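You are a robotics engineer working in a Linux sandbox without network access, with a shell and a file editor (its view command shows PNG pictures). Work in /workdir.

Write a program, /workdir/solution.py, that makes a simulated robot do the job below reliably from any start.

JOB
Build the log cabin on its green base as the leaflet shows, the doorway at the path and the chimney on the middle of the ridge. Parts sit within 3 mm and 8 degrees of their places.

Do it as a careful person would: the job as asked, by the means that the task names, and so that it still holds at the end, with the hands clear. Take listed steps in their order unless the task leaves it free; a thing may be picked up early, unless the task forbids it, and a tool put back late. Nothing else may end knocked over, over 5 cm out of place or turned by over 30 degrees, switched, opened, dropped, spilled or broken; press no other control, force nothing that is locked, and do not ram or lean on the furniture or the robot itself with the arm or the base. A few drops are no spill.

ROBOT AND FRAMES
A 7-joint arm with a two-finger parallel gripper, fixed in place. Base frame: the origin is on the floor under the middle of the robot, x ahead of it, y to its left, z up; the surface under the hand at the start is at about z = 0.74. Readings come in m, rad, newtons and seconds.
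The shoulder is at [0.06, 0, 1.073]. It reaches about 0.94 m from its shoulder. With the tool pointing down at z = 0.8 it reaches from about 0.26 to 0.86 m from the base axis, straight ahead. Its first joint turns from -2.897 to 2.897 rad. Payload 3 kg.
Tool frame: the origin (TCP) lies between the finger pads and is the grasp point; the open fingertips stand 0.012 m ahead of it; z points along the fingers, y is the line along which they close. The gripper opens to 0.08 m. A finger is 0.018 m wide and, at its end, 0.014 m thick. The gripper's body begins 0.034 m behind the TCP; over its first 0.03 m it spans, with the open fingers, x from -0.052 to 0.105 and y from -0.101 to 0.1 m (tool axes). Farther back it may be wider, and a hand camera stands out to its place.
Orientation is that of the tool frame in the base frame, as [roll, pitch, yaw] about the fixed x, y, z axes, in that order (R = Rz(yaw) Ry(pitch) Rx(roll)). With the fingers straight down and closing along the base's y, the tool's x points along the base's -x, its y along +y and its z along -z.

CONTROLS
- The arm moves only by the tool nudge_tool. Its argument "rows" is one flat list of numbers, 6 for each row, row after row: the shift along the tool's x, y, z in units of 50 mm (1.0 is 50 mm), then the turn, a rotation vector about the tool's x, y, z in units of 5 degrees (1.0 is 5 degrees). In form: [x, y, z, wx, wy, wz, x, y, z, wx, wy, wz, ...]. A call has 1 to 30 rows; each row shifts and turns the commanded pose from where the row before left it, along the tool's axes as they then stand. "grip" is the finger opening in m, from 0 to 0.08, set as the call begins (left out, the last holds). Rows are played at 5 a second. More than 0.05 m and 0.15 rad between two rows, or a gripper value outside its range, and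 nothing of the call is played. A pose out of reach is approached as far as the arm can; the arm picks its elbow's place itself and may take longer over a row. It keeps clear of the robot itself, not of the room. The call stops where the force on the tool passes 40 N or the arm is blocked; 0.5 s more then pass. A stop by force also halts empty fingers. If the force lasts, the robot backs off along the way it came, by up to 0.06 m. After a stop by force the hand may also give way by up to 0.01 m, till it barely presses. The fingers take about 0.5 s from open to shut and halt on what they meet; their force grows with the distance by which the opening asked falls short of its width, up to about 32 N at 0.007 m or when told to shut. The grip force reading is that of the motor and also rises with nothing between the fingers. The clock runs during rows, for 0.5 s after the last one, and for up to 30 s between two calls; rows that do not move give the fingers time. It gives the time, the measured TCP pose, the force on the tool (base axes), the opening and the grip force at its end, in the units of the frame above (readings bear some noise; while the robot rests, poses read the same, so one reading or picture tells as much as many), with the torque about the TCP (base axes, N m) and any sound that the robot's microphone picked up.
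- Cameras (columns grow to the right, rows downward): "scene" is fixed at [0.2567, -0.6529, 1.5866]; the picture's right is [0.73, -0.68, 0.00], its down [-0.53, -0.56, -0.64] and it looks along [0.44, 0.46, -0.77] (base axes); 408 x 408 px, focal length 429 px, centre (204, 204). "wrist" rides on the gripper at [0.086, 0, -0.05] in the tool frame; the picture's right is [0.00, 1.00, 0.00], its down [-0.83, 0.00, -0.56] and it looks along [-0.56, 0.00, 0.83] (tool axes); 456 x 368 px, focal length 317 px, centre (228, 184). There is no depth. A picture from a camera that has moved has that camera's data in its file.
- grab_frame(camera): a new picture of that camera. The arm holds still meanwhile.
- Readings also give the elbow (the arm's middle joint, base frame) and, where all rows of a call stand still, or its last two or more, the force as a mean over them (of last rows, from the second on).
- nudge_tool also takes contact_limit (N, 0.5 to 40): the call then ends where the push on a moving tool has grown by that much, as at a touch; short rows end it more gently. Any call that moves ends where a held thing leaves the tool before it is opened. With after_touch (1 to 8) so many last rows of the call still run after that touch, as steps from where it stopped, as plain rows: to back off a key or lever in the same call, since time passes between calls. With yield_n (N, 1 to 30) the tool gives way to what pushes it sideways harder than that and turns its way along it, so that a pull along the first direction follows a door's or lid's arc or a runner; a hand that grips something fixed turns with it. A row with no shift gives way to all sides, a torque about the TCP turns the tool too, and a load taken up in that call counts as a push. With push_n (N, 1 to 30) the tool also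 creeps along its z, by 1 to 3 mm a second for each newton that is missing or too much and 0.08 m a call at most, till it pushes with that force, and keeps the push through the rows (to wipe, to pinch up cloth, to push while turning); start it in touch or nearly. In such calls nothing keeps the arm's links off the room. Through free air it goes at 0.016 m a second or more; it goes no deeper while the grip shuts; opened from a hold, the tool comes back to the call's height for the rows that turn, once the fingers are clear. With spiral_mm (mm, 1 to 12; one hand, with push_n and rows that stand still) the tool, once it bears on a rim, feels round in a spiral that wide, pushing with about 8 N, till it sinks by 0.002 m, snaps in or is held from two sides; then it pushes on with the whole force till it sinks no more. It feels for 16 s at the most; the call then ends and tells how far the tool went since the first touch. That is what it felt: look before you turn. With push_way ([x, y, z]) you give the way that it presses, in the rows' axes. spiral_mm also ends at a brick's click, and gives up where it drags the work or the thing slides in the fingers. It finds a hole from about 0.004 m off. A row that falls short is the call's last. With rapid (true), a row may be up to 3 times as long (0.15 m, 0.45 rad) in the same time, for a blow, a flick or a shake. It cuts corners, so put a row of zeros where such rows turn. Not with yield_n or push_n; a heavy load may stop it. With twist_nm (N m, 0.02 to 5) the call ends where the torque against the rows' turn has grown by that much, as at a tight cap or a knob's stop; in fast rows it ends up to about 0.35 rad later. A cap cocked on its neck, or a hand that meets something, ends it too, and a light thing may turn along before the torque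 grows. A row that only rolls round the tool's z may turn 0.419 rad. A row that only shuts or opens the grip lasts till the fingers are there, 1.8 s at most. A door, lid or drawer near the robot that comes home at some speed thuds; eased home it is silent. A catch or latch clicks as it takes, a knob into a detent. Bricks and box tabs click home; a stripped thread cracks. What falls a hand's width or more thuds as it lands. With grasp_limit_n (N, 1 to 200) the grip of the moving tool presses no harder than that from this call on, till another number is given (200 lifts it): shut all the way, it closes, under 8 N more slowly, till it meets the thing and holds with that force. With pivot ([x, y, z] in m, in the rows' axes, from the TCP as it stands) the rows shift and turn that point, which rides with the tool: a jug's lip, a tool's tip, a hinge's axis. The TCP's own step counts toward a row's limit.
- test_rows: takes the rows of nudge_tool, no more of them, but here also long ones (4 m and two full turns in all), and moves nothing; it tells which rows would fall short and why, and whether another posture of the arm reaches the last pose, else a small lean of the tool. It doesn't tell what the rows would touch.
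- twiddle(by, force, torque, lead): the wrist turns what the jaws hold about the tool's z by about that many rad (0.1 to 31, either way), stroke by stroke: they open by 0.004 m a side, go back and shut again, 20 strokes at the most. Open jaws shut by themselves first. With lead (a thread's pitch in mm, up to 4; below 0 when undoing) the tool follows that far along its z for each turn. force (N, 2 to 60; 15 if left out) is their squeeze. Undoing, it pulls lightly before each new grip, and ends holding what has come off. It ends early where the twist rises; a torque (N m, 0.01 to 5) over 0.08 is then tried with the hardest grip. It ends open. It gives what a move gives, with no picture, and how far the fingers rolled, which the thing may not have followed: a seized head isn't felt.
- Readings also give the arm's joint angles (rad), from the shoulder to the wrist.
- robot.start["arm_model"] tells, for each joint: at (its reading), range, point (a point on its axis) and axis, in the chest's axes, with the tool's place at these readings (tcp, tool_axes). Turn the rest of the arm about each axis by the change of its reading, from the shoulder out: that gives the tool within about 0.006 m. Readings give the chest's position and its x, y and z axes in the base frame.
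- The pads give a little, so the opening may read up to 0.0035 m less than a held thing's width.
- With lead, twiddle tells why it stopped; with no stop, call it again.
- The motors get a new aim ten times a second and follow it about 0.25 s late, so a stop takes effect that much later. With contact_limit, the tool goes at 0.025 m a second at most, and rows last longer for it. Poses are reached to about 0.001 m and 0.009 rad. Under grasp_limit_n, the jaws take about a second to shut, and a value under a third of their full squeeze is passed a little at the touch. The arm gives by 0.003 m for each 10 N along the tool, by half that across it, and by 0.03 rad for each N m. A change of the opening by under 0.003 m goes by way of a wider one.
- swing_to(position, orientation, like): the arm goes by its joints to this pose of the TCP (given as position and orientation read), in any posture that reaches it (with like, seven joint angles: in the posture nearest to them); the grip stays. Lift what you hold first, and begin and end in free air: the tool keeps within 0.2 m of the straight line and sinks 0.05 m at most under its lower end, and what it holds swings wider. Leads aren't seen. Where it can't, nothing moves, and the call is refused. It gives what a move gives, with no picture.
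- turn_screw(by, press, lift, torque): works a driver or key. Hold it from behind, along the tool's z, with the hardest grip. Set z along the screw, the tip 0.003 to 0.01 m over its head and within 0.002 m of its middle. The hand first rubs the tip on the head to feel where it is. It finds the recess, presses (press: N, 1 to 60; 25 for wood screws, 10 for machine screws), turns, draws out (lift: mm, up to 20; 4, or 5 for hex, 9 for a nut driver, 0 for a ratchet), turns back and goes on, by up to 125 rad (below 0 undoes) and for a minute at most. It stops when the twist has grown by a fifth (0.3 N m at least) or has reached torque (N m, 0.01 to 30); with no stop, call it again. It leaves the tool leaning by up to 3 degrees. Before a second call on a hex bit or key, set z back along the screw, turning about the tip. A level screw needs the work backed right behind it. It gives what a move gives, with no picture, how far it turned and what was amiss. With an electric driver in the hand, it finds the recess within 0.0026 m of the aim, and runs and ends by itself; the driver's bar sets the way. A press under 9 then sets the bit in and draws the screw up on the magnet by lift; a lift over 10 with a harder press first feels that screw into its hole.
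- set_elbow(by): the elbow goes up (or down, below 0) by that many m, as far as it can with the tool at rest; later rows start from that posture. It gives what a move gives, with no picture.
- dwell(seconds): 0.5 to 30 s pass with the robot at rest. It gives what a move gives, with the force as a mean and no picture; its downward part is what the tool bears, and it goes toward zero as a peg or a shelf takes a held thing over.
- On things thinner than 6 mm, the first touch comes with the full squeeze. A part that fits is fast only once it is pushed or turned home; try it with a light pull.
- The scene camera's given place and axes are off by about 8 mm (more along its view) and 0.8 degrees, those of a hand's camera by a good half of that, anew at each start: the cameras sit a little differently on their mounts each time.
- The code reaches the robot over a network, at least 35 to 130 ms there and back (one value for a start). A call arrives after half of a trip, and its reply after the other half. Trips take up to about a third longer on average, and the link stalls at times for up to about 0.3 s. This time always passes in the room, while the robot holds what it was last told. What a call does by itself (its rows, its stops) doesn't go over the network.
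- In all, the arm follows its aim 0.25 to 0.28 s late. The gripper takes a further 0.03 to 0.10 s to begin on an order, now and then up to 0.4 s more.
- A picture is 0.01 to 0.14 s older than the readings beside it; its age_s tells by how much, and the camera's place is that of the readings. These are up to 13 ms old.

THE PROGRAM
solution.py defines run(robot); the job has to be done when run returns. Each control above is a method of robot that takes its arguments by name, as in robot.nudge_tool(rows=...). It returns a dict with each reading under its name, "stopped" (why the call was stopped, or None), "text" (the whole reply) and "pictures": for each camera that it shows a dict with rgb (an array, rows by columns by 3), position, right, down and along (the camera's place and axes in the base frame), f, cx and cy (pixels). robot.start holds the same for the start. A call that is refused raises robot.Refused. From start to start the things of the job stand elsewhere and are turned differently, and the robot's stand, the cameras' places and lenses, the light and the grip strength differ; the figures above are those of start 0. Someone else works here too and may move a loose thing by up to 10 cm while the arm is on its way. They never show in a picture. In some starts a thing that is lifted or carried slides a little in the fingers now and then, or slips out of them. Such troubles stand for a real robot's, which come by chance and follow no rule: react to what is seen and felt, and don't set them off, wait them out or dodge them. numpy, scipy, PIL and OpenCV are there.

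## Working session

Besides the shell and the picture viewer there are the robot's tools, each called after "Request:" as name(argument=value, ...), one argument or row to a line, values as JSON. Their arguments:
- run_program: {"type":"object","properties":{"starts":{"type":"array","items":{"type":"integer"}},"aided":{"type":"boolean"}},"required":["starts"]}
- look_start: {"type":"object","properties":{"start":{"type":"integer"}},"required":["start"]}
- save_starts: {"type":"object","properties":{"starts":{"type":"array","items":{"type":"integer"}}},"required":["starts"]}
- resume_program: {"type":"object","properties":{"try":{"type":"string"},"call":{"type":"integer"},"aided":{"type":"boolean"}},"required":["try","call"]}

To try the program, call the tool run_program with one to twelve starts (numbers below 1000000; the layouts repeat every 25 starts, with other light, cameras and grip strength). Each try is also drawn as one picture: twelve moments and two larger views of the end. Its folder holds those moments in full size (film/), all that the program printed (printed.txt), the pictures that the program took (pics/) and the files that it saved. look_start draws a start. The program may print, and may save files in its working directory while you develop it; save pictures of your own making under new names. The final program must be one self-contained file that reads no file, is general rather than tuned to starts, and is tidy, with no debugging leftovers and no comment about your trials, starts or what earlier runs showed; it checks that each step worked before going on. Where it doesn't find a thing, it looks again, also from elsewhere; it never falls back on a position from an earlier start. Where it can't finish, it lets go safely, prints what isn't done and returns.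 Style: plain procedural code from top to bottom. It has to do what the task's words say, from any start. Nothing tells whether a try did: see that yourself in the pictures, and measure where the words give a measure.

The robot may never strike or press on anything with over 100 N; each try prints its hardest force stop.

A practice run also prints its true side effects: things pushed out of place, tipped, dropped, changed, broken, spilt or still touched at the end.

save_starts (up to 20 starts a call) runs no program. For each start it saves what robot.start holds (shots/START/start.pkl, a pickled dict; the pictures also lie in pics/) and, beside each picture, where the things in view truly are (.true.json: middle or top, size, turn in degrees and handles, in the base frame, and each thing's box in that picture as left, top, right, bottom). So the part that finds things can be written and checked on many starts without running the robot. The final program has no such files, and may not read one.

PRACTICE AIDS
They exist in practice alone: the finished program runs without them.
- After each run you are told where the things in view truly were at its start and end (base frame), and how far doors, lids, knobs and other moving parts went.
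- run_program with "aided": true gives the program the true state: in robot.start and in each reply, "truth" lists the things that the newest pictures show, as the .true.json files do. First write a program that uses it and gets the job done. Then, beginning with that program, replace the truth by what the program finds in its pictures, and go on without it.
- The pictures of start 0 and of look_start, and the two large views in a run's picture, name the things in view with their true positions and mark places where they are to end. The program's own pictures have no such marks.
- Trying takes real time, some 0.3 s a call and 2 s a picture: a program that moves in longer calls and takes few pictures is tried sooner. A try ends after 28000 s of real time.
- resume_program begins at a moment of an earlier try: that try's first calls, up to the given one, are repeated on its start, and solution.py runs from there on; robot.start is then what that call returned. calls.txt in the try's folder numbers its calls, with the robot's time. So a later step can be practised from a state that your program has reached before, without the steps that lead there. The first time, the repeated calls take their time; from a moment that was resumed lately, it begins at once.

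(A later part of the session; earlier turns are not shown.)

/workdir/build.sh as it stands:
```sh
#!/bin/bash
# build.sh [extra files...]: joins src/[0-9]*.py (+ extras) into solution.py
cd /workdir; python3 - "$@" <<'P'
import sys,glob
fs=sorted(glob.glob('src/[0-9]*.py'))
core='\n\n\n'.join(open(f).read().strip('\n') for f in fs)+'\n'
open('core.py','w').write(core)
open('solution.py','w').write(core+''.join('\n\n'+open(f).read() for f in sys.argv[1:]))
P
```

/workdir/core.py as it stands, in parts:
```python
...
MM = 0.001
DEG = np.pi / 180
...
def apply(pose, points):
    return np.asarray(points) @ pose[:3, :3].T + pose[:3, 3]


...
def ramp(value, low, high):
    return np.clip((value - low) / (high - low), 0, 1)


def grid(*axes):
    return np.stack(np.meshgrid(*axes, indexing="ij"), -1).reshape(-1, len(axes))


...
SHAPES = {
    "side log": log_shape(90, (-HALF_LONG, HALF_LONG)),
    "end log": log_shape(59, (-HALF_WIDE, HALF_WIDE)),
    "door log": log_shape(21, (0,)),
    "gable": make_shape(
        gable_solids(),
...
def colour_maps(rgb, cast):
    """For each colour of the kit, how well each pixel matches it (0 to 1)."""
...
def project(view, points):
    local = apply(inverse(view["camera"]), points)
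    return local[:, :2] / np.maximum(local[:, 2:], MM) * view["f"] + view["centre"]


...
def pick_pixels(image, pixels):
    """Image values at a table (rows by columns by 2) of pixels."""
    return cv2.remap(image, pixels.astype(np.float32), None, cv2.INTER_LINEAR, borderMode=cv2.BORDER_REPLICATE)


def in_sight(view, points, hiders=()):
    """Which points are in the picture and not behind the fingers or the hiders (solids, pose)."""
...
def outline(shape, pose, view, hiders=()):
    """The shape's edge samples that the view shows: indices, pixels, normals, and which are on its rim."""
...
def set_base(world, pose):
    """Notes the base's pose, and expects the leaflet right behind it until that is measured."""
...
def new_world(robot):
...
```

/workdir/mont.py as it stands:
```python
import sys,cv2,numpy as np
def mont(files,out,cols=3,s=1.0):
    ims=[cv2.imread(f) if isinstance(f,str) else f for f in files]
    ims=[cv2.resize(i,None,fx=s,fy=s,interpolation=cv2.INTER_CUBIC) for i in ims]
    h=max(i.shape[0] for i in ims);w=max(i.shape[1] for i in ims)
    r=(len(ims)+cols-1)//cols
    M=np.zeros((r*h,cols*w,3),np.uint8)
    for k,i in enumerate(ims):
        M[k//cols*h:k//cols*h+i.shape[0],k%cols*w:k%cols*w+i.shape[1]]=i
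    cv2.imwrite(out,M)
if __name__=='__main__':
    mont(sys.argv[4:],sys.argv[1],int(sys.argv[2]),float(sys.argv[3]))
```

Request:
run_program(
  starts=[2,4,5,7,8,15,16,19,21,24],
)

```text
start 2: the program ran to its end; ended at 44 s after 28 calls; force stops 0; side effects: none; picture: runs/011_start2/film.png
truly, at the start (base frame, m): cabin base middle [0.627, 0.016, 0.757], turned -88.0 degrees; side wall log middle [0.427, 0.357, 0.755], turned -176.0 degrees; side wall log middle [0.553, 0.315, 0.759], turned -93.0 degrees; side wall log middle [0.597, 0.313, 0.759], turned -93.0 degrees; side wall log middle [0.642, 0.311, 0.759], turned -93.0 degrees; side wall log middle [0.687, 0.308, 0.759], turned -93.0 degrees; side wall log middle [0.732, 0.306, 0.759], turned -93.0 degrees; door log middle [0.458, 0.142, 0.747], turned -59.0 degrees; end wall log middle [0.508, -0.179, 0.759], turned -90.0 degrees; door log middle [0.57, 0.156, 0.759], turned -120.0 degrees; end wall log middle [0.553, -0.179, 0.759], turned -90.0 degrees; door log middle [0.66, 0.141, 0.759], turned 16.0 degrees; end wall log middle [0.603, -0.157, 0.759], turned 102.0 degrees; door log middle [0.716, 0.178, 0.759], turned 122.0 degrees; end wall log middle [0.643, -0.179, 0.759], turned -90.0 degrees; cabin gable middle [0.789, -0.183, 0.759], turned -98.0 degrees
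truly, at the end (base frame, m): cabin base middle [0.627, 0.016, 0.757], turned -88.0 degrees; side wall log middle [0.427, 0.357, 0.755], turned -176.0 degrees; side wall log middle [0.553, 0.315, 0.759], turned -93.0 degrees; side wall log middle [0.597, 0.313, 0.759], turned -93.0 degrees; side wall log middle [0.642, 0.311, 0.759], turned -93.0 degrees; side wall log middle [0.687, 0.308, 0.759], turned -93.0 degrees; side wall log middle [0.732, 0.306, 0.759], turned -93.0 degrees; door log middle [0.458, 0.142, 0.747], turned -59.0 degrees; end wall log middle [0.508, -0.179, 0.759], turned -90.0 degrees; door log middle [0.57, 0.156, 0.759], turned -120.0 degrees; end wall log middle [0.553, -0.179, 0.759], turned -90.0 degrees; door log middle [0.66, 0.141, 0.759], turned 16.0 degrees; end wall log middle [0.603, -0.157, 0.759], turned 102.0 degrees; door log middle [0.716, 0.178, 0.759], turned 122.0 degrees; end wall log middle [0.643, -0.179, 0.759], turned -90.0 degrees; cabin gable middle [0.789, -0.183, 0.759], turned -98.0 degrees
[-2.27 -3.46 -5.35  0.03  0.57  0.37] [0.6268 0.0155 0.7646 1.    ] -87.8

start 4: the program ran to its end; ended at 42 s after 28 calls; force stops 0; side effects: none; picture: runs/011_start4/film.png
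truly, at the start (base frame, m): cabin base middle [0.62, -0.085, 0.757], turned -90.0 degrees; side wall log middle [0.437, 0.223, 0.755], turned -160.0 degrees; side wall log middle [0.553, 0.213, 0.759], turned -90.0 degrees; side wall log middle [0.598, 0.213, 0.759], turned -90.0 degrees; side wall log middle [0.643, 0.213, 0.759], turned -90.0 degrees; side wall log middle [0.688, 0.213, 0.759], turned -90.0 degrees; side wall log middle [0.733, 0.213, 0.759], turned -90.0 degrees; door log middle [0.473, 0.064, 0.755], turned -12.0 degrees; end wall log middle [0.49, -0.237, 0.759], turned 123.0 degrees; door log middle [0.605, 0.037, 0.759], turned -3.0 degrees; end wall log middle [0.552, -0.279, 0.759], turned -90.0 degrees; door log middle [0.704, 0.089, 0.759], turned 124.0 degrees; end wall log middle [0.599, -0.295, 0.759], turned 80.0 degrees; door log middle [0.772, 0.093, 0.75], turned 88.0 degrees; end wall log middle [0.642, -0.279, 0.759], turned -90.0 degrees; cabin gable middle [0.687, -0.279, 0.77], turned -90.0 degrees
truly, at the end (base frame, m): cabin base middle [0.62, -0.085, 0.757], turned -90.0 degrees; side wall log middle [0.437, 0.223, 0.755], turned -160.0 degrees; side wall log middle [0.553, 0.213, 0.759], turned -90.0 degrees; side wall log middle [0.598, 0.213, 0.759], turned -90.0 degrees; side wall log middle [0.643, 0.213, 0.759], turned -90.0 degrees; side wall log middle [0.688, 0.213, 0.759], turned -90.0 degrees; side wall log middle [0.733, 0.213, 0.759], turned -90.0 degrees; door log middle [0.473, 0.064, 0.755], turned -12.0 degrees; end wall log middle [0.49, -0.237, 0.759], turned 123.0 degrees; door log middle [0.605, 0.037, 0.759], turned -3.0 degrees; end wall log middle [0.552, -0.279, 0.759], turned -90.0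 degrees; door log middle [0.704, 0.089, 0.759], turned 124.0 degrees; end wall log middle [0.599, -0.295, 0.759], turned 80.0 degrees; door log middle [0.772, 0.093, 0.75], turned 88.0 degrees; end wall log middle [0.642, -0.279, 0.759], turned -90.0 degrees; cabin gable middle [0.687, -0.279, 0.77], turned -90.0 degrees
[ 2.6  -3.48  1.87 -0.27 -0.4   0.21] [ 0.6201 -0.0852  0.7646  1.    ] -90.1

start 5: the program ran to its end; ended at 45 s after 28 calls; force stops 0; side effects: none; picture: runs/011_start5/film.png
truly, at the start (base frame, m): cabin base middle [0.624, -0.041, 0.757], turned -89.0 degrees; side wall log middle [0.425, 0.302, 0.754], turned 40.0 degrees; side wall log middle [0.553, 0.263, 0.759], turned -90.0 degrees; side wall log middle [0.598, 0.263, 0.759], turned -90.0 degrees; side wall log middle [0.63, 0.273, 0.759], turned 86.0 degrees; side wall log middle [0.688, 0.263, 0.759], turned -90.0 degrees; side wall log middle [0.733, 0.263, 0.759], turned -90.0 degrees; door log middle [0.416, 0.17, 0.75], turned -50.0 degrees; end wall log middle [0.508, -0.229, 0.759], turned -90.0 degrees; door log middle [0.572, 0.134, 0.759], turned 34.0 degrees; end wall log middle [0.553, -0.229, 0.759], turned -90.0 degrees; door log middle [0.636, 0.082, 0.755], turned 124.0 degrees; end wall log middle [0.604, -0.245, 0.759], turned 94.0 degrees; door log middle [0.728, 0.117, 0.759], turned -139.0 degrees; end wall log middle [0.643, -0.229, 0.759], turned -90.0 degrees; cabin gable middle [0.688, -0.229, 0.77], turned -90.0 degrees
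truly, at the end (base frame, m): cabin base middle [0.624, -0.041, 0.757], turned -89.0 degrees; side wall log middle [0.425, 0.302, 0.754], turned 40.0 degrees; side wall log middle [0.553, 0.263, 0.759], turned -90.0 degrees; side wall log middle [0.598, 0.263, 0.759], turned -90.0 degrees; side wall log middle [0.63, 0.273, 0.759], turned 86.0 degrees; side wall log middle [0.688, 0.263, 0.759], turned -90.0 degrees; side wall log middle [0.733, 0.263, 0.759], turned -90.0 degrees; door log middle [0.416, 0.17, 0.75], turned -50.0 degrees; end wall log middle [0.508, -0.229, 0.759], turned -90.0 degrees; door log middle [0.572, 0.134, 0.759], turned 34.0 degrees; end wall log middle [0.553, -0.229, 0.759], turned -90.0 degrees; door log middle [0.636, 0.082, 0.755], turned 124.0 degrees; end wall log middle [0.604, -0.245, 0.759], turned 94.0 degrees; door log middle [0.728, 0.117, 0.759], turned -139.0 degrees; end wall log middle [0.643, -0.229, 0.759], turned -90.0 degrees; cabin gable middle [0.688, -0.229, 0.77], turned -90.0 degrees
[-0.24  4.77  5.56  0.18 -0.03 -0.22] [ 0.6242 -0.0409  0.7642  1.    ] -89.3

start 7: the program ran to its end; ended at 45 s after 28 calls; force stops 0; side effects: none; picture: runs/011_start7/film.png
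truly, at the start (base frame, m): cabin base middle [0.608, -0.089, 0.757], turned -86.0 degrees; side wall log middle [0.478, 0.237, 0.758], turned 118.0 degrees; side wall log middle [0.552, 0.218, 0.759], turned -91.0 degrees; side wall log middle [0.597, 0.217, 0.759], turned -91.0 degrees; side wall log middle [0.639, 0.248, 0.759], turned -97.0 degrees; side wall log middle [0.687, 0.216, 0.759], turned -91.0 degrees; side wall log middle [0.796, 0.258, 0.755], turned 45.0 degrees; door log middle [0.493, 0.102, 0.759], turned 31.0 degrees; end wall log middle [0.507, -0.279, 0.759], turned -90.0 degrees; door log middle [0.573, 0.058, 0.759], turned 144.0 degrees; end wall log middle [0.552, -0.279, 0.759], turned -90.0 degrees; door log middle [0.632, 0.086, 0.759], turned -101.0 degrees; end wall log middle [0.597, -0.279, 0.759], turned -90.0 degrees; door log middle [0.694, 0.058, 0.759], turned -91.0 degrees; end wall log middle [0.642, -0.279, 0.759], turned -90.0 degrees; cabin gable middle [0.416, -0.269, 0.762], turned 90.0 degrees
truly, at the end (base frame, m): cabin base middle [0.608, -0.089, 0.757], turned -86.0 degrees; side wall log middle [0.478, 0.237, 0.758], turned 118.0 degrees; side wall log middle [0.552, 0.218, 0.759], turned -91.0 degrees; side wall log middle [0.597, 0.217, 0.759], turned -91.0 degrees; side wall log middle [0.639, 0.248, 0.759], turned -97.0 degrees; side wall log middle [0.687, 0.216, 0.759], turned -91.0 degrees; side wall log middle [0.796, 0.258, 0.755], turned 45.0 degrees; door log middle [0.493, 0.102, 0.759], turned 31.0 degrees; end wall log middle [0.507, -0.279, 0.759], turned -90.0 degrees; door log middle [0.573, 0.058, 0.759], turned 144.0 degrees; end wall log middle [0.552, -0.279, 0.759], turned -90.0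 degrees; door log middle [0.632, 0.086, 0.759], turned -101.0 degrees; end wall log middle [0.597, -0.279, 0.759], turned -90.0 degrees; door log middle [0.694, 0.058, 0.759], turned -91.0 degrees; end wall log middle [0.642, -0.279, 0.759], turned -90.0 degrees; cabin gable middle [0.416, -0.269, 0.762], turned 90.0 degrees
[-5.11 -1.74 -2.74 -0.29  0.02 -0.01] [ 0.6078 -0.089   0.7636  1.    ] -86.2

start 8: the program ran to its end; ended at 44 s after 28 calls; force stops 0; side effects: none; picture: runs/011_start8/film.png
truly, at the start (base frame, m): cabin base middle [0.624, -0.094, 0.757], turned -87.0 degrees; side wall log middle [0.453, 0.237, 0.754], turned -114.0 degrees; side wall log middle [0.553, 0.213, 0.759], turned -90.0 degrees; side wall log middle [0.598, 0.213, 0.759], turned -90.0 degrees; side wall log middle [0.648, 0.273, 0.759], turned -88.0 degrees; side wall log middle [0.688, 0.213, 0.759], turned -90.0 degrees; side wall log middle [0.733, 0.213, 0.759], turned -90.0 degrees; door log middle [0.475, 0.114, 0.75], turned -92.0 degrees; end wall log middle [0.475, -0.298, 0.757], turned -143.0 degrees; door log middle [0.58, 0.086, 0.759], turned 92.0 degrees; end wall log middle [0.553, -0.279, 0.759], turned -90.0 degrees; door log middle [0.627, 0.055, 0.759], turned -3.0 degrees; end wall log middle [0.598, -0.279, 0.759], turned -90.0 degrees; door log middle [0.757, 0.085, 0.755], turned 18.0 degrees; end wall log middle [0.643, -0.279, 0.759], turned -90.0 degrees; cabin gable middle [0.688, -0.279, 0.77], turned -90.0 degrees
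truly, at the end (base frame, m): cabin base middle [0.624, -0.094, 0.757], turned -87.0 degrees; side wall log middle [0.453, 0.237, 0.754], turned -114.0 degrees; side wall log middle [0.553, 0.213, 0.759], turned -90.0 degrees; side wall log middle [0.598, 0.213, 0.759], turned -90.0 degrees; side wall log middle [0.648, 0.273, 0.759], turned -88.0 degrees; side wall log middle [0.688, 0.213, 0.759], turned -90.0 degrees; side wall log middle [0.733, 0.213, 0.759], turned -90.0 degrees; door log middle [0.475, 0.114, 0.75], turned -92.0 degrees; end wall log middle [0.475, -0.298, 0.757], turned -143.0 degrees; door log middle [0.58, 0.086, 0.759], turned 92.0 degrees; end wall log middle [0.553, -0.279, 0.759], turned -90.0 degrees; door log middle [0.627, 0.055, 0.759], turned -3.0 degrees; end wall log middle [0.598, -0.279, 0.759], turned -90.0 degrees; door log middle [0.757, 0.085, 0.755], turned 18.0 degrees; end wall log middle [0.643, -0.279, 0.759], turned -90.0 degrees; cabin gable middle [0.688, -0.279, 0.77], turned -90.0 degrees
[ 0.28 -3.93  4.74 -0.03  0.17 -0.12] [ 0.6245 -0.0941  0.7646  1.    ] -87.3

start 15: the program ran to its end; ended at 43 s after 28 calls; force stops 0; side effects: none; picture: runs/011_start15/film.png
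truly, at the start (base frame, m): cabin base middle [0.567, -0.022, 0.757], turned 90.0 degrees; side wall log middle [0.464, 0.244, 0.75], turned 82.0 degrees; side wall log middle [0.552, 0.263, 0.759], turned -90.0 degrees; side wall log middle [0.597, 0.263, 0.759], turned -90.0 degrees; side wall log middle [0.642, 0.263, 0.759], turned -90.0 degrees; side wall log middle [0.688, 0.301, 0.759], turned 84.0 degrees; side wall log middle [0.796, 0.303, 0.755], turned -45.0 degrees; door log middle [0.527, 0.119, 0.759], turned -90.0 degrees; end wall log middle [0.471, -0.158, 0.757], turned 171.0 degrees; door log middle [0.575, 0.137, 0.759], turned 119.0 degrees; end wall log middle [0.553, -0.229, 0.759], turned -90.0 degrees; door log middle [0.651, 0.119, 0.759], turned -90.0 degrees; end wall log middle [0.598, -0.229, 0.759], turned -90.0 degrees; door log middle [0.678, 0.175, 0.759], turned -91.0 degrees; end wall log middle [0.643, -0.229, 0.759], turned -90.0 degrees; cabin gable middle [0.688, -0.229, 0.77], turned -90.0 degrees
truly, at the end (base frame, m): cabin base middle [0.567, -0.022, 0.757], turned 90.0 degrees; side wall log middle [0.464, 0.244, 0.75], turned 82.0 degrees; side wall log middle [0.552, 0.263, 0.759], turned -90.0 degrees; side wall log middle [0.597, 0.263, 0.759], turned -90.0 degrees; side wall log middle [0.642, 0.263, 0.759], turned -90.0 degrees; side wall log middle [0.688, 0.301, 0.759], turned 84.0 degrees; side wall log middle [0.796, 0.303, 0.755], turned -45.0 degrees; door log middle [0.527, 0.119, 0.759], turned -90.0 degrees; end wall log middle [0.471, -0.158, 0.757], turned 171.0 degrees; door log middle [0.575, 0.137, 0.759], turned 119.0 degrees; end wall log middle [0.553, -0.229, 0.759], turned -90.0 degrees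; door log middle [0.651, 0.119, 0.759], turned -90.0 degrees; end wall log middle [0.598, -0.229, 0.759], turned -90.0 degrees; door log middle [0.678, 0.175, 0.759], turned -91.0 degrees; end wall log middle [0.643, -0.229, 0.759], turned -90.0 degrees; cabin gable middle [0.688, -0.229, 0.77], turned -90.0 degrees
[-3.23  0.73  4.16  0.21  0.31 -0.12] [ 0.5671 -0.0219  0.7654  1.    ] -269.6

start 16: the program ran to its end; ended at 41 s after 28 calls; force stops 0; side effects: none; picture: runs/011_start16/film.png
truly, at the start (base frame, m): cabin base middle [0.692, 0.019, 0.757], turned -94.0 degrees; side wall log middle [0.496, 0.349, 0.756], turned 29.0 degrees; side wall log middle [0.602, 0.313, 0.759], turned -90.0 degrees; side wall log middle [0.647, 0.313, 0.759], turned -90.0 degrees; side wall log middle [0.692, 0.313, 0.759], turned -90.0 degrees; side wall log middle [0.737, 0.313, 0.759], turned -90.0 degrees; side wall log middle [0.837, 0.404, 0.747], turned -63.0 degrees; door log middle [0.588, 0.183, 0.759], turned -25.0 degrees; end wall log middle [0.491, -0.147, 0.75], turned -101.0 degrees; door log middle [0.639, 0.169, 0.759], turned -90.0 degrees; end wall log middle [0.589, -0.192, 0.759], turned 67.0 degrees; door log middle [0.747, 0.183, 0.759], turned -22.0 degrees; end wall log middle [0.648, -0.179, 0.759], turned -90.0 degrees; door log middle [0.803, 0.159, 0.759], turned 68.0 degrees; end wall log middle [0.693, -0.179, 0.759], turned -90.0 degrees; cabin gable middle [0.739, -0.166, 0.77], turned -86.0 degrees
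truly, at the end (base frame, m): cabin base middle [0.692, 0.019, 0.757], turned -94.0 degrees; side wall log middle [0.496, 0.349, 0.756], turned 29.0 degrees; side wall log middle [0.602, 0.313, 0.759], turned -90.0 degrees; side wall log middle [0.647, 0.313, 0.759], turned -90.0 degrees; side wall log middle [0.692, 0.313, 0.759], turned -90.0 degrees; side wall log middle [0.737, 0.313, 0.759], turned -90.0 degrees; side wall log middle [0.837, 0.404, 0.747], turned -63.0 degrees; door log middle [0.588, 0.183, 0.759], turned -25.0 degrees; end wall log middle [0.491, -0.147, 0.75], turned -101.0 degrees; door log middle [0.639, 0.169, 0.759], turned -90.0 degrees; end wall log middle [0.589, -0.192, 0.759], turned 67.0 degrees; door log middle [0.747, 0.183, 0.759], turned -22.0 degrees; end wall log middle [0.648, -0.179, 0.759], turned -90.0 degrees; door log middle [0.803, 0.159, 0.759], turned 68.0 degrees; end wall log middle [0.693, -0.179, 0.759], turned -90.0 degrees; cabin gable middle [0.739, -0.166, 0.77], turned -86.0 degrees
[-2.7   1.35  0.35  0.02 -0.06  0.  ] [0.6918 0.019  0.7642 1.    ] -93.9

start 19: the program ran to its end; ended at 43 s after 28 calls; force stops 0; side effects: none; picture: runs/011_start19/film.png
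truly, at the start (base frame, m): cabin base middle [0.568, 0.444, 0.757], turned -44.0 degrees; side wall log middle [0.238, 0.562, 0.756], turned 100.0 degrees; side wall log middle [0.311, 0.612, 0.759], turned -45.0 degrees; side wall log middle [0.346, 0.659, 0.759], turned 133.0 degrees; side wall log middle [0.374, 0.676, 0.759], turned -45.0 degrees; side wall log middle [0.406, 0.708, 0.759], turned -45.0 degrees; side wall log middle [0.487, 0.781, 0.755], turned 13.0 degrees; door log middle [0.394, 0.492, 0.759], turned -45.0 degrees; end wall log middle [0.615, 0.231, 0.759], turned 136.0 degrees; door log middle [0.433, 0.57, 0.759], turned 27.0 degrees; end wall log middle [0.659, 0.264, 0.759], turned -45.0 degrees; door log middle [0.482, 0.547, 0.759], turned 27.0 degrees; end wall log middle [0.69, 0.296, 0.759], turned -45.0 degrees; door log middle [0.537, 0.647, 0.759], turned 128.0 degrees; end wall log middle [0.722, 0.328, 0.759], turned -45.0 degrees; cabin gable middle [0.494, 0.189, 0.762], turned -152.0 degrees
truly, at the end (base frame, m): cabin base middle [0.568, 0.444, 0.757], turned -44.0 degrees; side wall log middle [0.238, 0.562, 0.756], turned 100.0 degrees; side wall log middle [0.311, 0.612, 0.759], turned -45.0 degrees; side wall log middle [0.346, 0.659, 0.759], turned 133.0 degrees; side wall log middle [0.374, 0.676, 0.759], turned -45.0 degrees; side wall log middle [0.406, 0.708, 0.759], turned -45.0 degrees; side wall log middle [0.487, 0.781, 0.755], turned 13.0 degrees; door log middle [0.394, 0.492, 0.759], turned -45.0 degrees; end wall log middle [0.615, 0.231, 0.759], turned 136.0 degrees; door log middle [0.433, 0.57, 0.759], turned 27.0 degrees; end wall log middle [0.659, 0.264, 0.759], turned -45.0 degrees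; door log middle [0.482, 0.547, 0.759], turned 27.0 degrees; end wall log middle [0.69, 0.296, 0.759], turned -45.0 degrees; door log middle [0.537, 0.647, 0.759], turned 128.0 degrees; end wall log middle [0.722, 0.328, 0.759], turned -45.0 degrees; cabin gable middle [0.494, 0.189, 0.762], turned -152.0 degrees
[ 0.04 -0.35  0.05 -0.04 -0.16 -0.04] [0.5679 0.4446 0.7645 1.    ] -44.5

start 21: the program ran to its end; ended at 42 s after 28 calls; force stops 0; side effects: none; picture: runs/011_start21/film.png
truly, at the start (base frame, m): cabin base middle [0.684, 0.014, 0.757], turned -89.0 degrees; side wall log middle [0.486, 0.309, 0.755], turned 8.0 degrees; side wall log middle [0.693, 0.313, 0.759], turned -90.0 degrees; side wall log middle [0.738, 0.313, 0.759], turned -90.0 degrees; side wall log middle [0.804, 0.34, 0.759], turned -112.0 degrees; door log middle [0.547, 0.164, 0.759], turned -161.0 degrees; end wall log middle [0.519, -0.188, 0.756], turned 47.0 degrees; end wall log middle [0.602, -0.179, 0.759], turned -90.0 degrees; door log middle [0.701, 0.169, 0.759], turned -90.0 degrees; end wall log middle [0.647, -0.179, 0.759], turned -90.0 degrees; door log middle [0.772, 0.139, 0.756], turned 102.0 degrees; end wall log middle [0.692, -0.179, 0.759], turned -90.0 degrees; cabin gable middle [0.737, -0.179, 0.77], turned -90.0 degrees; roof panel middle [0.694, -0.309, 0.76], turned 0.0 degrees; cabin gable middle [0.782, -0.179, 0.77], turned -90.0 degrees; roof panel middle [0.754, -0.469, 0.756], turned -5.0 degrees
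truly, at the end (base frame, m): cabin base middle [0.684, 0.014, 0.757], turned -89.0 degrees; side wall log middle [0.486, 0.309, 0.755], turned 8.0 degrees; side wall log middle [0.603, 0.313, 0.759], turned -90.0 degrees; side wall log middle [0.648, 0.313, 0.759], turned -90.0 degrees; side wall log middle [0.693, 0.313, 0.759], turned -90.0 degrees; side wall log middle [0.738, 0.313, 0.759], turned -90.0 degrees; side wall log middle [0.804, 0.34, 0.759], turned -112.0 degrees; door log middle [0.547, 0.164, 0.759], turned -161.0 degrees; end wall log middle [0.519, -0.188, 0.756], turned 47.0 degrees; door log middle [0.621, 0.176, 0.759], turned -151.0 degrees; end wall log middle [0.602, -0.179, 0.759], turned -90.0 degrees; door log middle [0.701, 0.169, 0.759], turned -90.0 degrees; end wall log middle [0.647, -0.179, 0.759], turned -90.0 degrees; door log middle [0.772, 0.139, 0.756], turned 102.0 degrees; end wall log middle [0.692, -0.179, 0.759], turned -90.0 degrees; cabin gable middle [0.737, -0.179, 0.77], turned -90.0 degrees
[-2.1   6.65  0.73  0.06  0.22  0.62] [0.684  0.0139 0.7641 1.    ] -88.6

start 24: the program ran to its end; ended at 42 s after 28 calls; force stops 0; side effects: none; picture: runs/011_start24/film.png
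truly, at the start (base frame, m): cabin base middle [0.534, 0.485, 0.757], turned -45.0 degrees; side wall log middle [0.224, 0.594, 0.756], turned 149.0 degrees; side wall log middle [0.274, 0.655, 0.759], turned -46.0 degrees; side wall log middle [0.306, 0.686, 0.759], turned -46.0 degrees; side wall log middle [0.339, 0.717, 0.759], turned -46.0 degrees; side wall log middle [0.371, 0.749, 0.759], turned -46.0 degrees; side wall log middle [0.378, 0.818, 0.759], turned -47.0 degrees; door log middle [0.281, 0.443, 0.75], turned 126.0 degrees; end wall log middle [0.47, 0.236, 0.75], turned -55.0 degrees; door log middle [0.369, 0.533, 0.759], turned -121.0 degrees; end wall log middle [0.623, 0.3, 0.759], turned -45.0 degrees; door log middle [0.426, 0.625, 0.759], turned 162.0 degrees; end wall log middle [0.655, 0.332, 0.759], turned -45.0 degrees; door log middle [0.526, 0.628, 0.75], turned -136.0 degrees; end wall log middle [0.687, 0.363, 0.759], turned -45.0 degrees; cabin gable middle [0.719, 0.395, 0.77], turned -45.0 degrees
truly, at the end (base frame, m): cabin base middle [0.534, 0.485, 0.757], turned -45.0 degrees; side wall log middle [0.224, 0.594, 0.756], turned 149.0 degrees; side wall log middle [0.274, 0.655, 0.759], turned -46.0 degrees; side wall log middle [0.306, 0.686, 0.759], turned -46.0 degrees; side wall log middle [0.339, 0.717, 0.759], turned -46.0 degrees; side wall log middle [0.371, 0.749, 0.759], turned -46.0 degrees; side wall log middle [0.378, 0.818, 0.759], turned -47.0 degrees; door log middle [0.281, 0.443, 0.75], turned 126.0 degrees; end wall log middle [0.47, 0.236, 0.75], turned -55.0 degrees; door log middle [0.369, 0.533, 0.759], turned -121.0 degrees; end wall log middle [0.623, 0.3, 0.759], turned -45.0 degrees; door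 log middle [0.426, 0.625, 0.759], turned 162.0 degrees; end wall log middle [0.655, 0.332, 0.759], turned -45.0 degrees; door log middle [0.526, 0.628, 0.75], turned -136.0 degrees; end wall log middle [0.687, 0.363, 0.759], turned -45.0 degrees; cabin gable middle [0.719, 0.395, 0.77], turned -45.0 degrees
[ 3.19  0.56 -0.64 -0.42 -0.33 -0.25] [0.5341 0.4849 0.7645 1.    ] -44.9
```

```bash
cd /workdir
cat > off.py <<'E'
import pickle,json,time,glob
from core import *
from mont import mont
np.set_printoptions(precision=2,suppress=True,linewidth=170)
U=np.repeat([MM,DEG],3)
class Rb: pass
def bright(rgb,g=0.65): return (255*(rgb[:,:,::-1]/255.)**g).astype(np.uint8)
def fat(v,cast):
    v=dict(v);v['smooth']=cv2.GaussianBlur(v['rgb'].astype(np.float32),(0,0),0.6);v['maps']=colour_maps(v['rgb'],cast);return v
def load(s,run='011'):
    d=pickle.load(open(f'runs/{run}_start{s}/data.pkl','rb'))
    r=Rb();r.start=d['start'];w=new_world(r);w['mount']=d['mount'];set_base(w,d['base'])
    return w,[fat(v,w['cast']) for v in d['cal']],[fat(v,w['cast']) for v in d['sur']]
def draw(v,things,s=2,hiders=()):
    im=cv2.resize(bright(v['rgb']),None,fx=s,fy=s,interpolation=cv2.INTER_CUBIC)
    for t in things:
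        idx,px,n,rim=outline(t.get('shape') or SHAPES[t['kind']],t['pose'],v,hiders)
        for u,r in zip(px,rim): cv2.circle(im,tuple(np.round(((u+.5)*s-.5)*8).astype(int)),5,(255,255,0) if r else (255,0,255),-1,cv2.LINE_AA,3)
    return im
def truth(s):
    T={}
    for c in('scene','wrist'):
        for x in json.load(open(f'shots/{s%25}/pics/000_{c}.true.json'))['things']: T[tuple(x['centre'])]=x
    return list(T.values())
STARTS=[2,4,5,7,8,15,16,19,21,24]
E
python3 - <<'E'
from off import *
w,C,S=load(16)
mont([draw(v,[w['leaflet']],1)[::-1,::-1] for v in S],'tmp/a.png',4,0.95)
E
```

```text
(no output)
```

View /workdir/tmp/a.png

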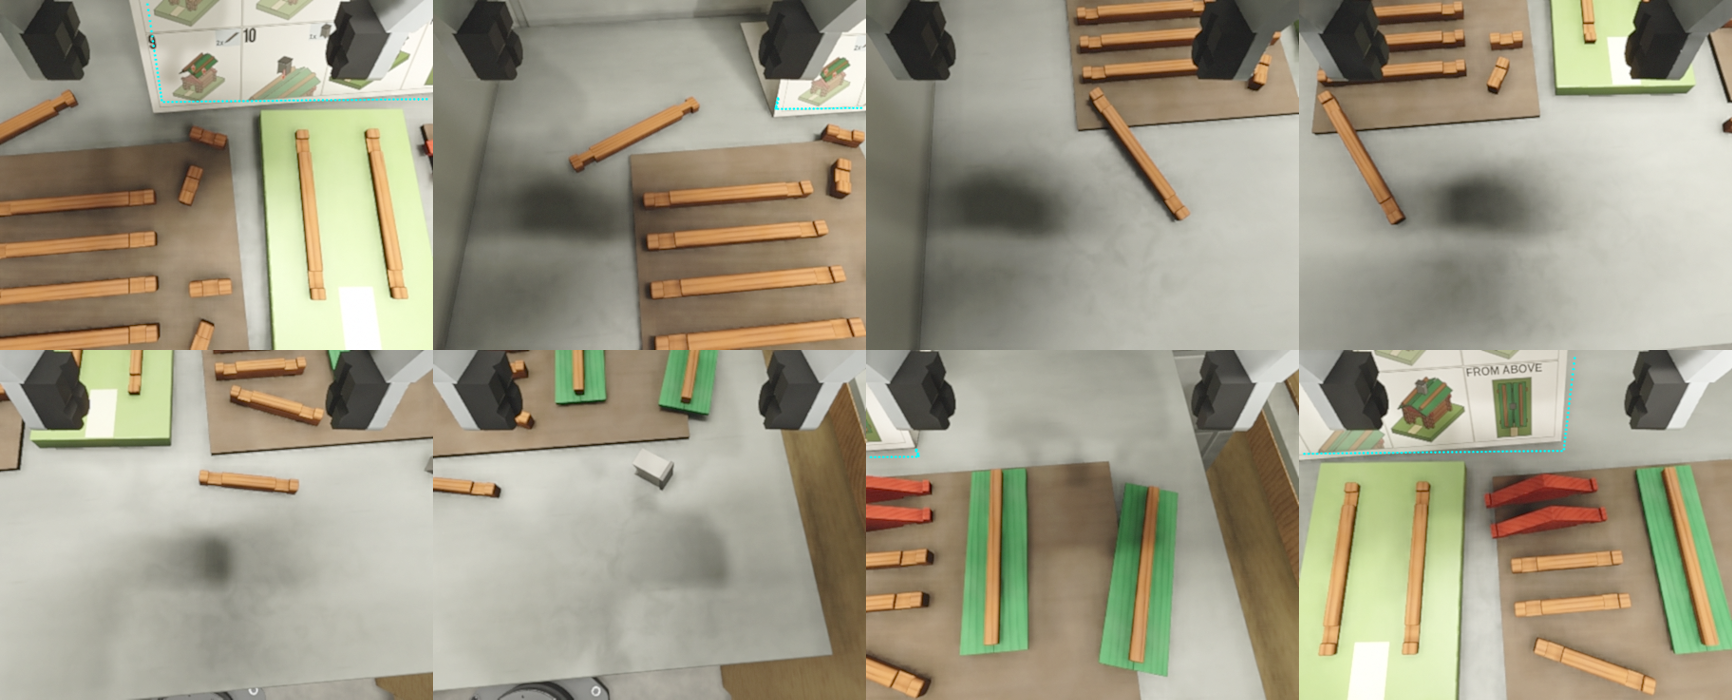

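```bash
cd /workdir; cat > src/50_find.py <<'E'
# ---------------------------------------------------------------- finding the loose parts

CELL = 2 * MM
PLAN_X = np.arange(-0.56, 0.19, CELL)
PLAN_Y = np.arange(-0.60, 0.56, CELL)


def plan_layers(world, views, height):
    """For each view, where it shows the cells of a plan of the table at this height, and how well."""
    points = apply(world["leaflet"]["pose"], grid(PLAN_X, PLAN_Y, (height,)))
    hiders = [(SHAPES[thing["kind"]]["hull"], thing["pose"]) for thing in [world["leaflet"]]]
    size = len(PLAN_X), len(PLAN_Y)
    layers = []
    for view in views:
        rays = view["camera"][:3, 3] - points
        weight = in_sight(view, points, hiders) * (rays[:, 2] / np.linalg.norm(rays, axis=1)) ** 6
        layers.append((project(view, points).reshape(*size, 2), weight.reshape(size)))
    return layers


def plan_map(layers, images):
    total = sum(pick_pixels(image, pixels) * weight for image, (pixels, weight) in zip(images, layers))
    return (total / (sum(weight for _, weight in layers) + 1e-4)).astype(np.float32)


def grey_edges(view):
    """Sharp edges between grey surfaces."""
    light = np.log(view["smooth"].mean(2) + 15)
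    fine = cv2.GaussianBlur(light, (0, 0), 0.8) - cv2.GaussianBlur(light, (0, 0), 2.5)
    return ramp(abs(fine), 0.015, 0.08) * cv2.erode(view["maps"]["grey"], np.ones((7, 7)))
E
./build.sh; python3 - <<'E'
from off import *
ims=[]
for s in (2,4,8,19,21,24):
    w,C,S=load(s);t=time.time();V=S+C[:2]+C[4:5]
    L=plan_layers(w,V,0.016)
    M={k:plan_map(L,[v['maps'][k] for v in V]) for k in('wood','red','green','board','lawn')}
    L=plan_layers(w,V,0.025)
    g=plan_map(L,[grey_edges(v) for v in V]);print(time.time()-t)
    im=sum(M[k][...,None]*np.array(c) for k,c in dict(wood=(0,200,255),red=(0,0,255),green=(0,160,0),board=(110,40,40),lawn=(60,90,60)).items())+g[...,None]*400
    ims.append(np.clip(im,0,255).astype(np.uint8)[::-1,::-1])
mont(ims,'tmp/a.png',3,1)
E
```

```text
1.1492254734039307
1.2151250839233398
1.241424322128296
1.0818922519683838
1.0790941715240479
1.091928243637085
```

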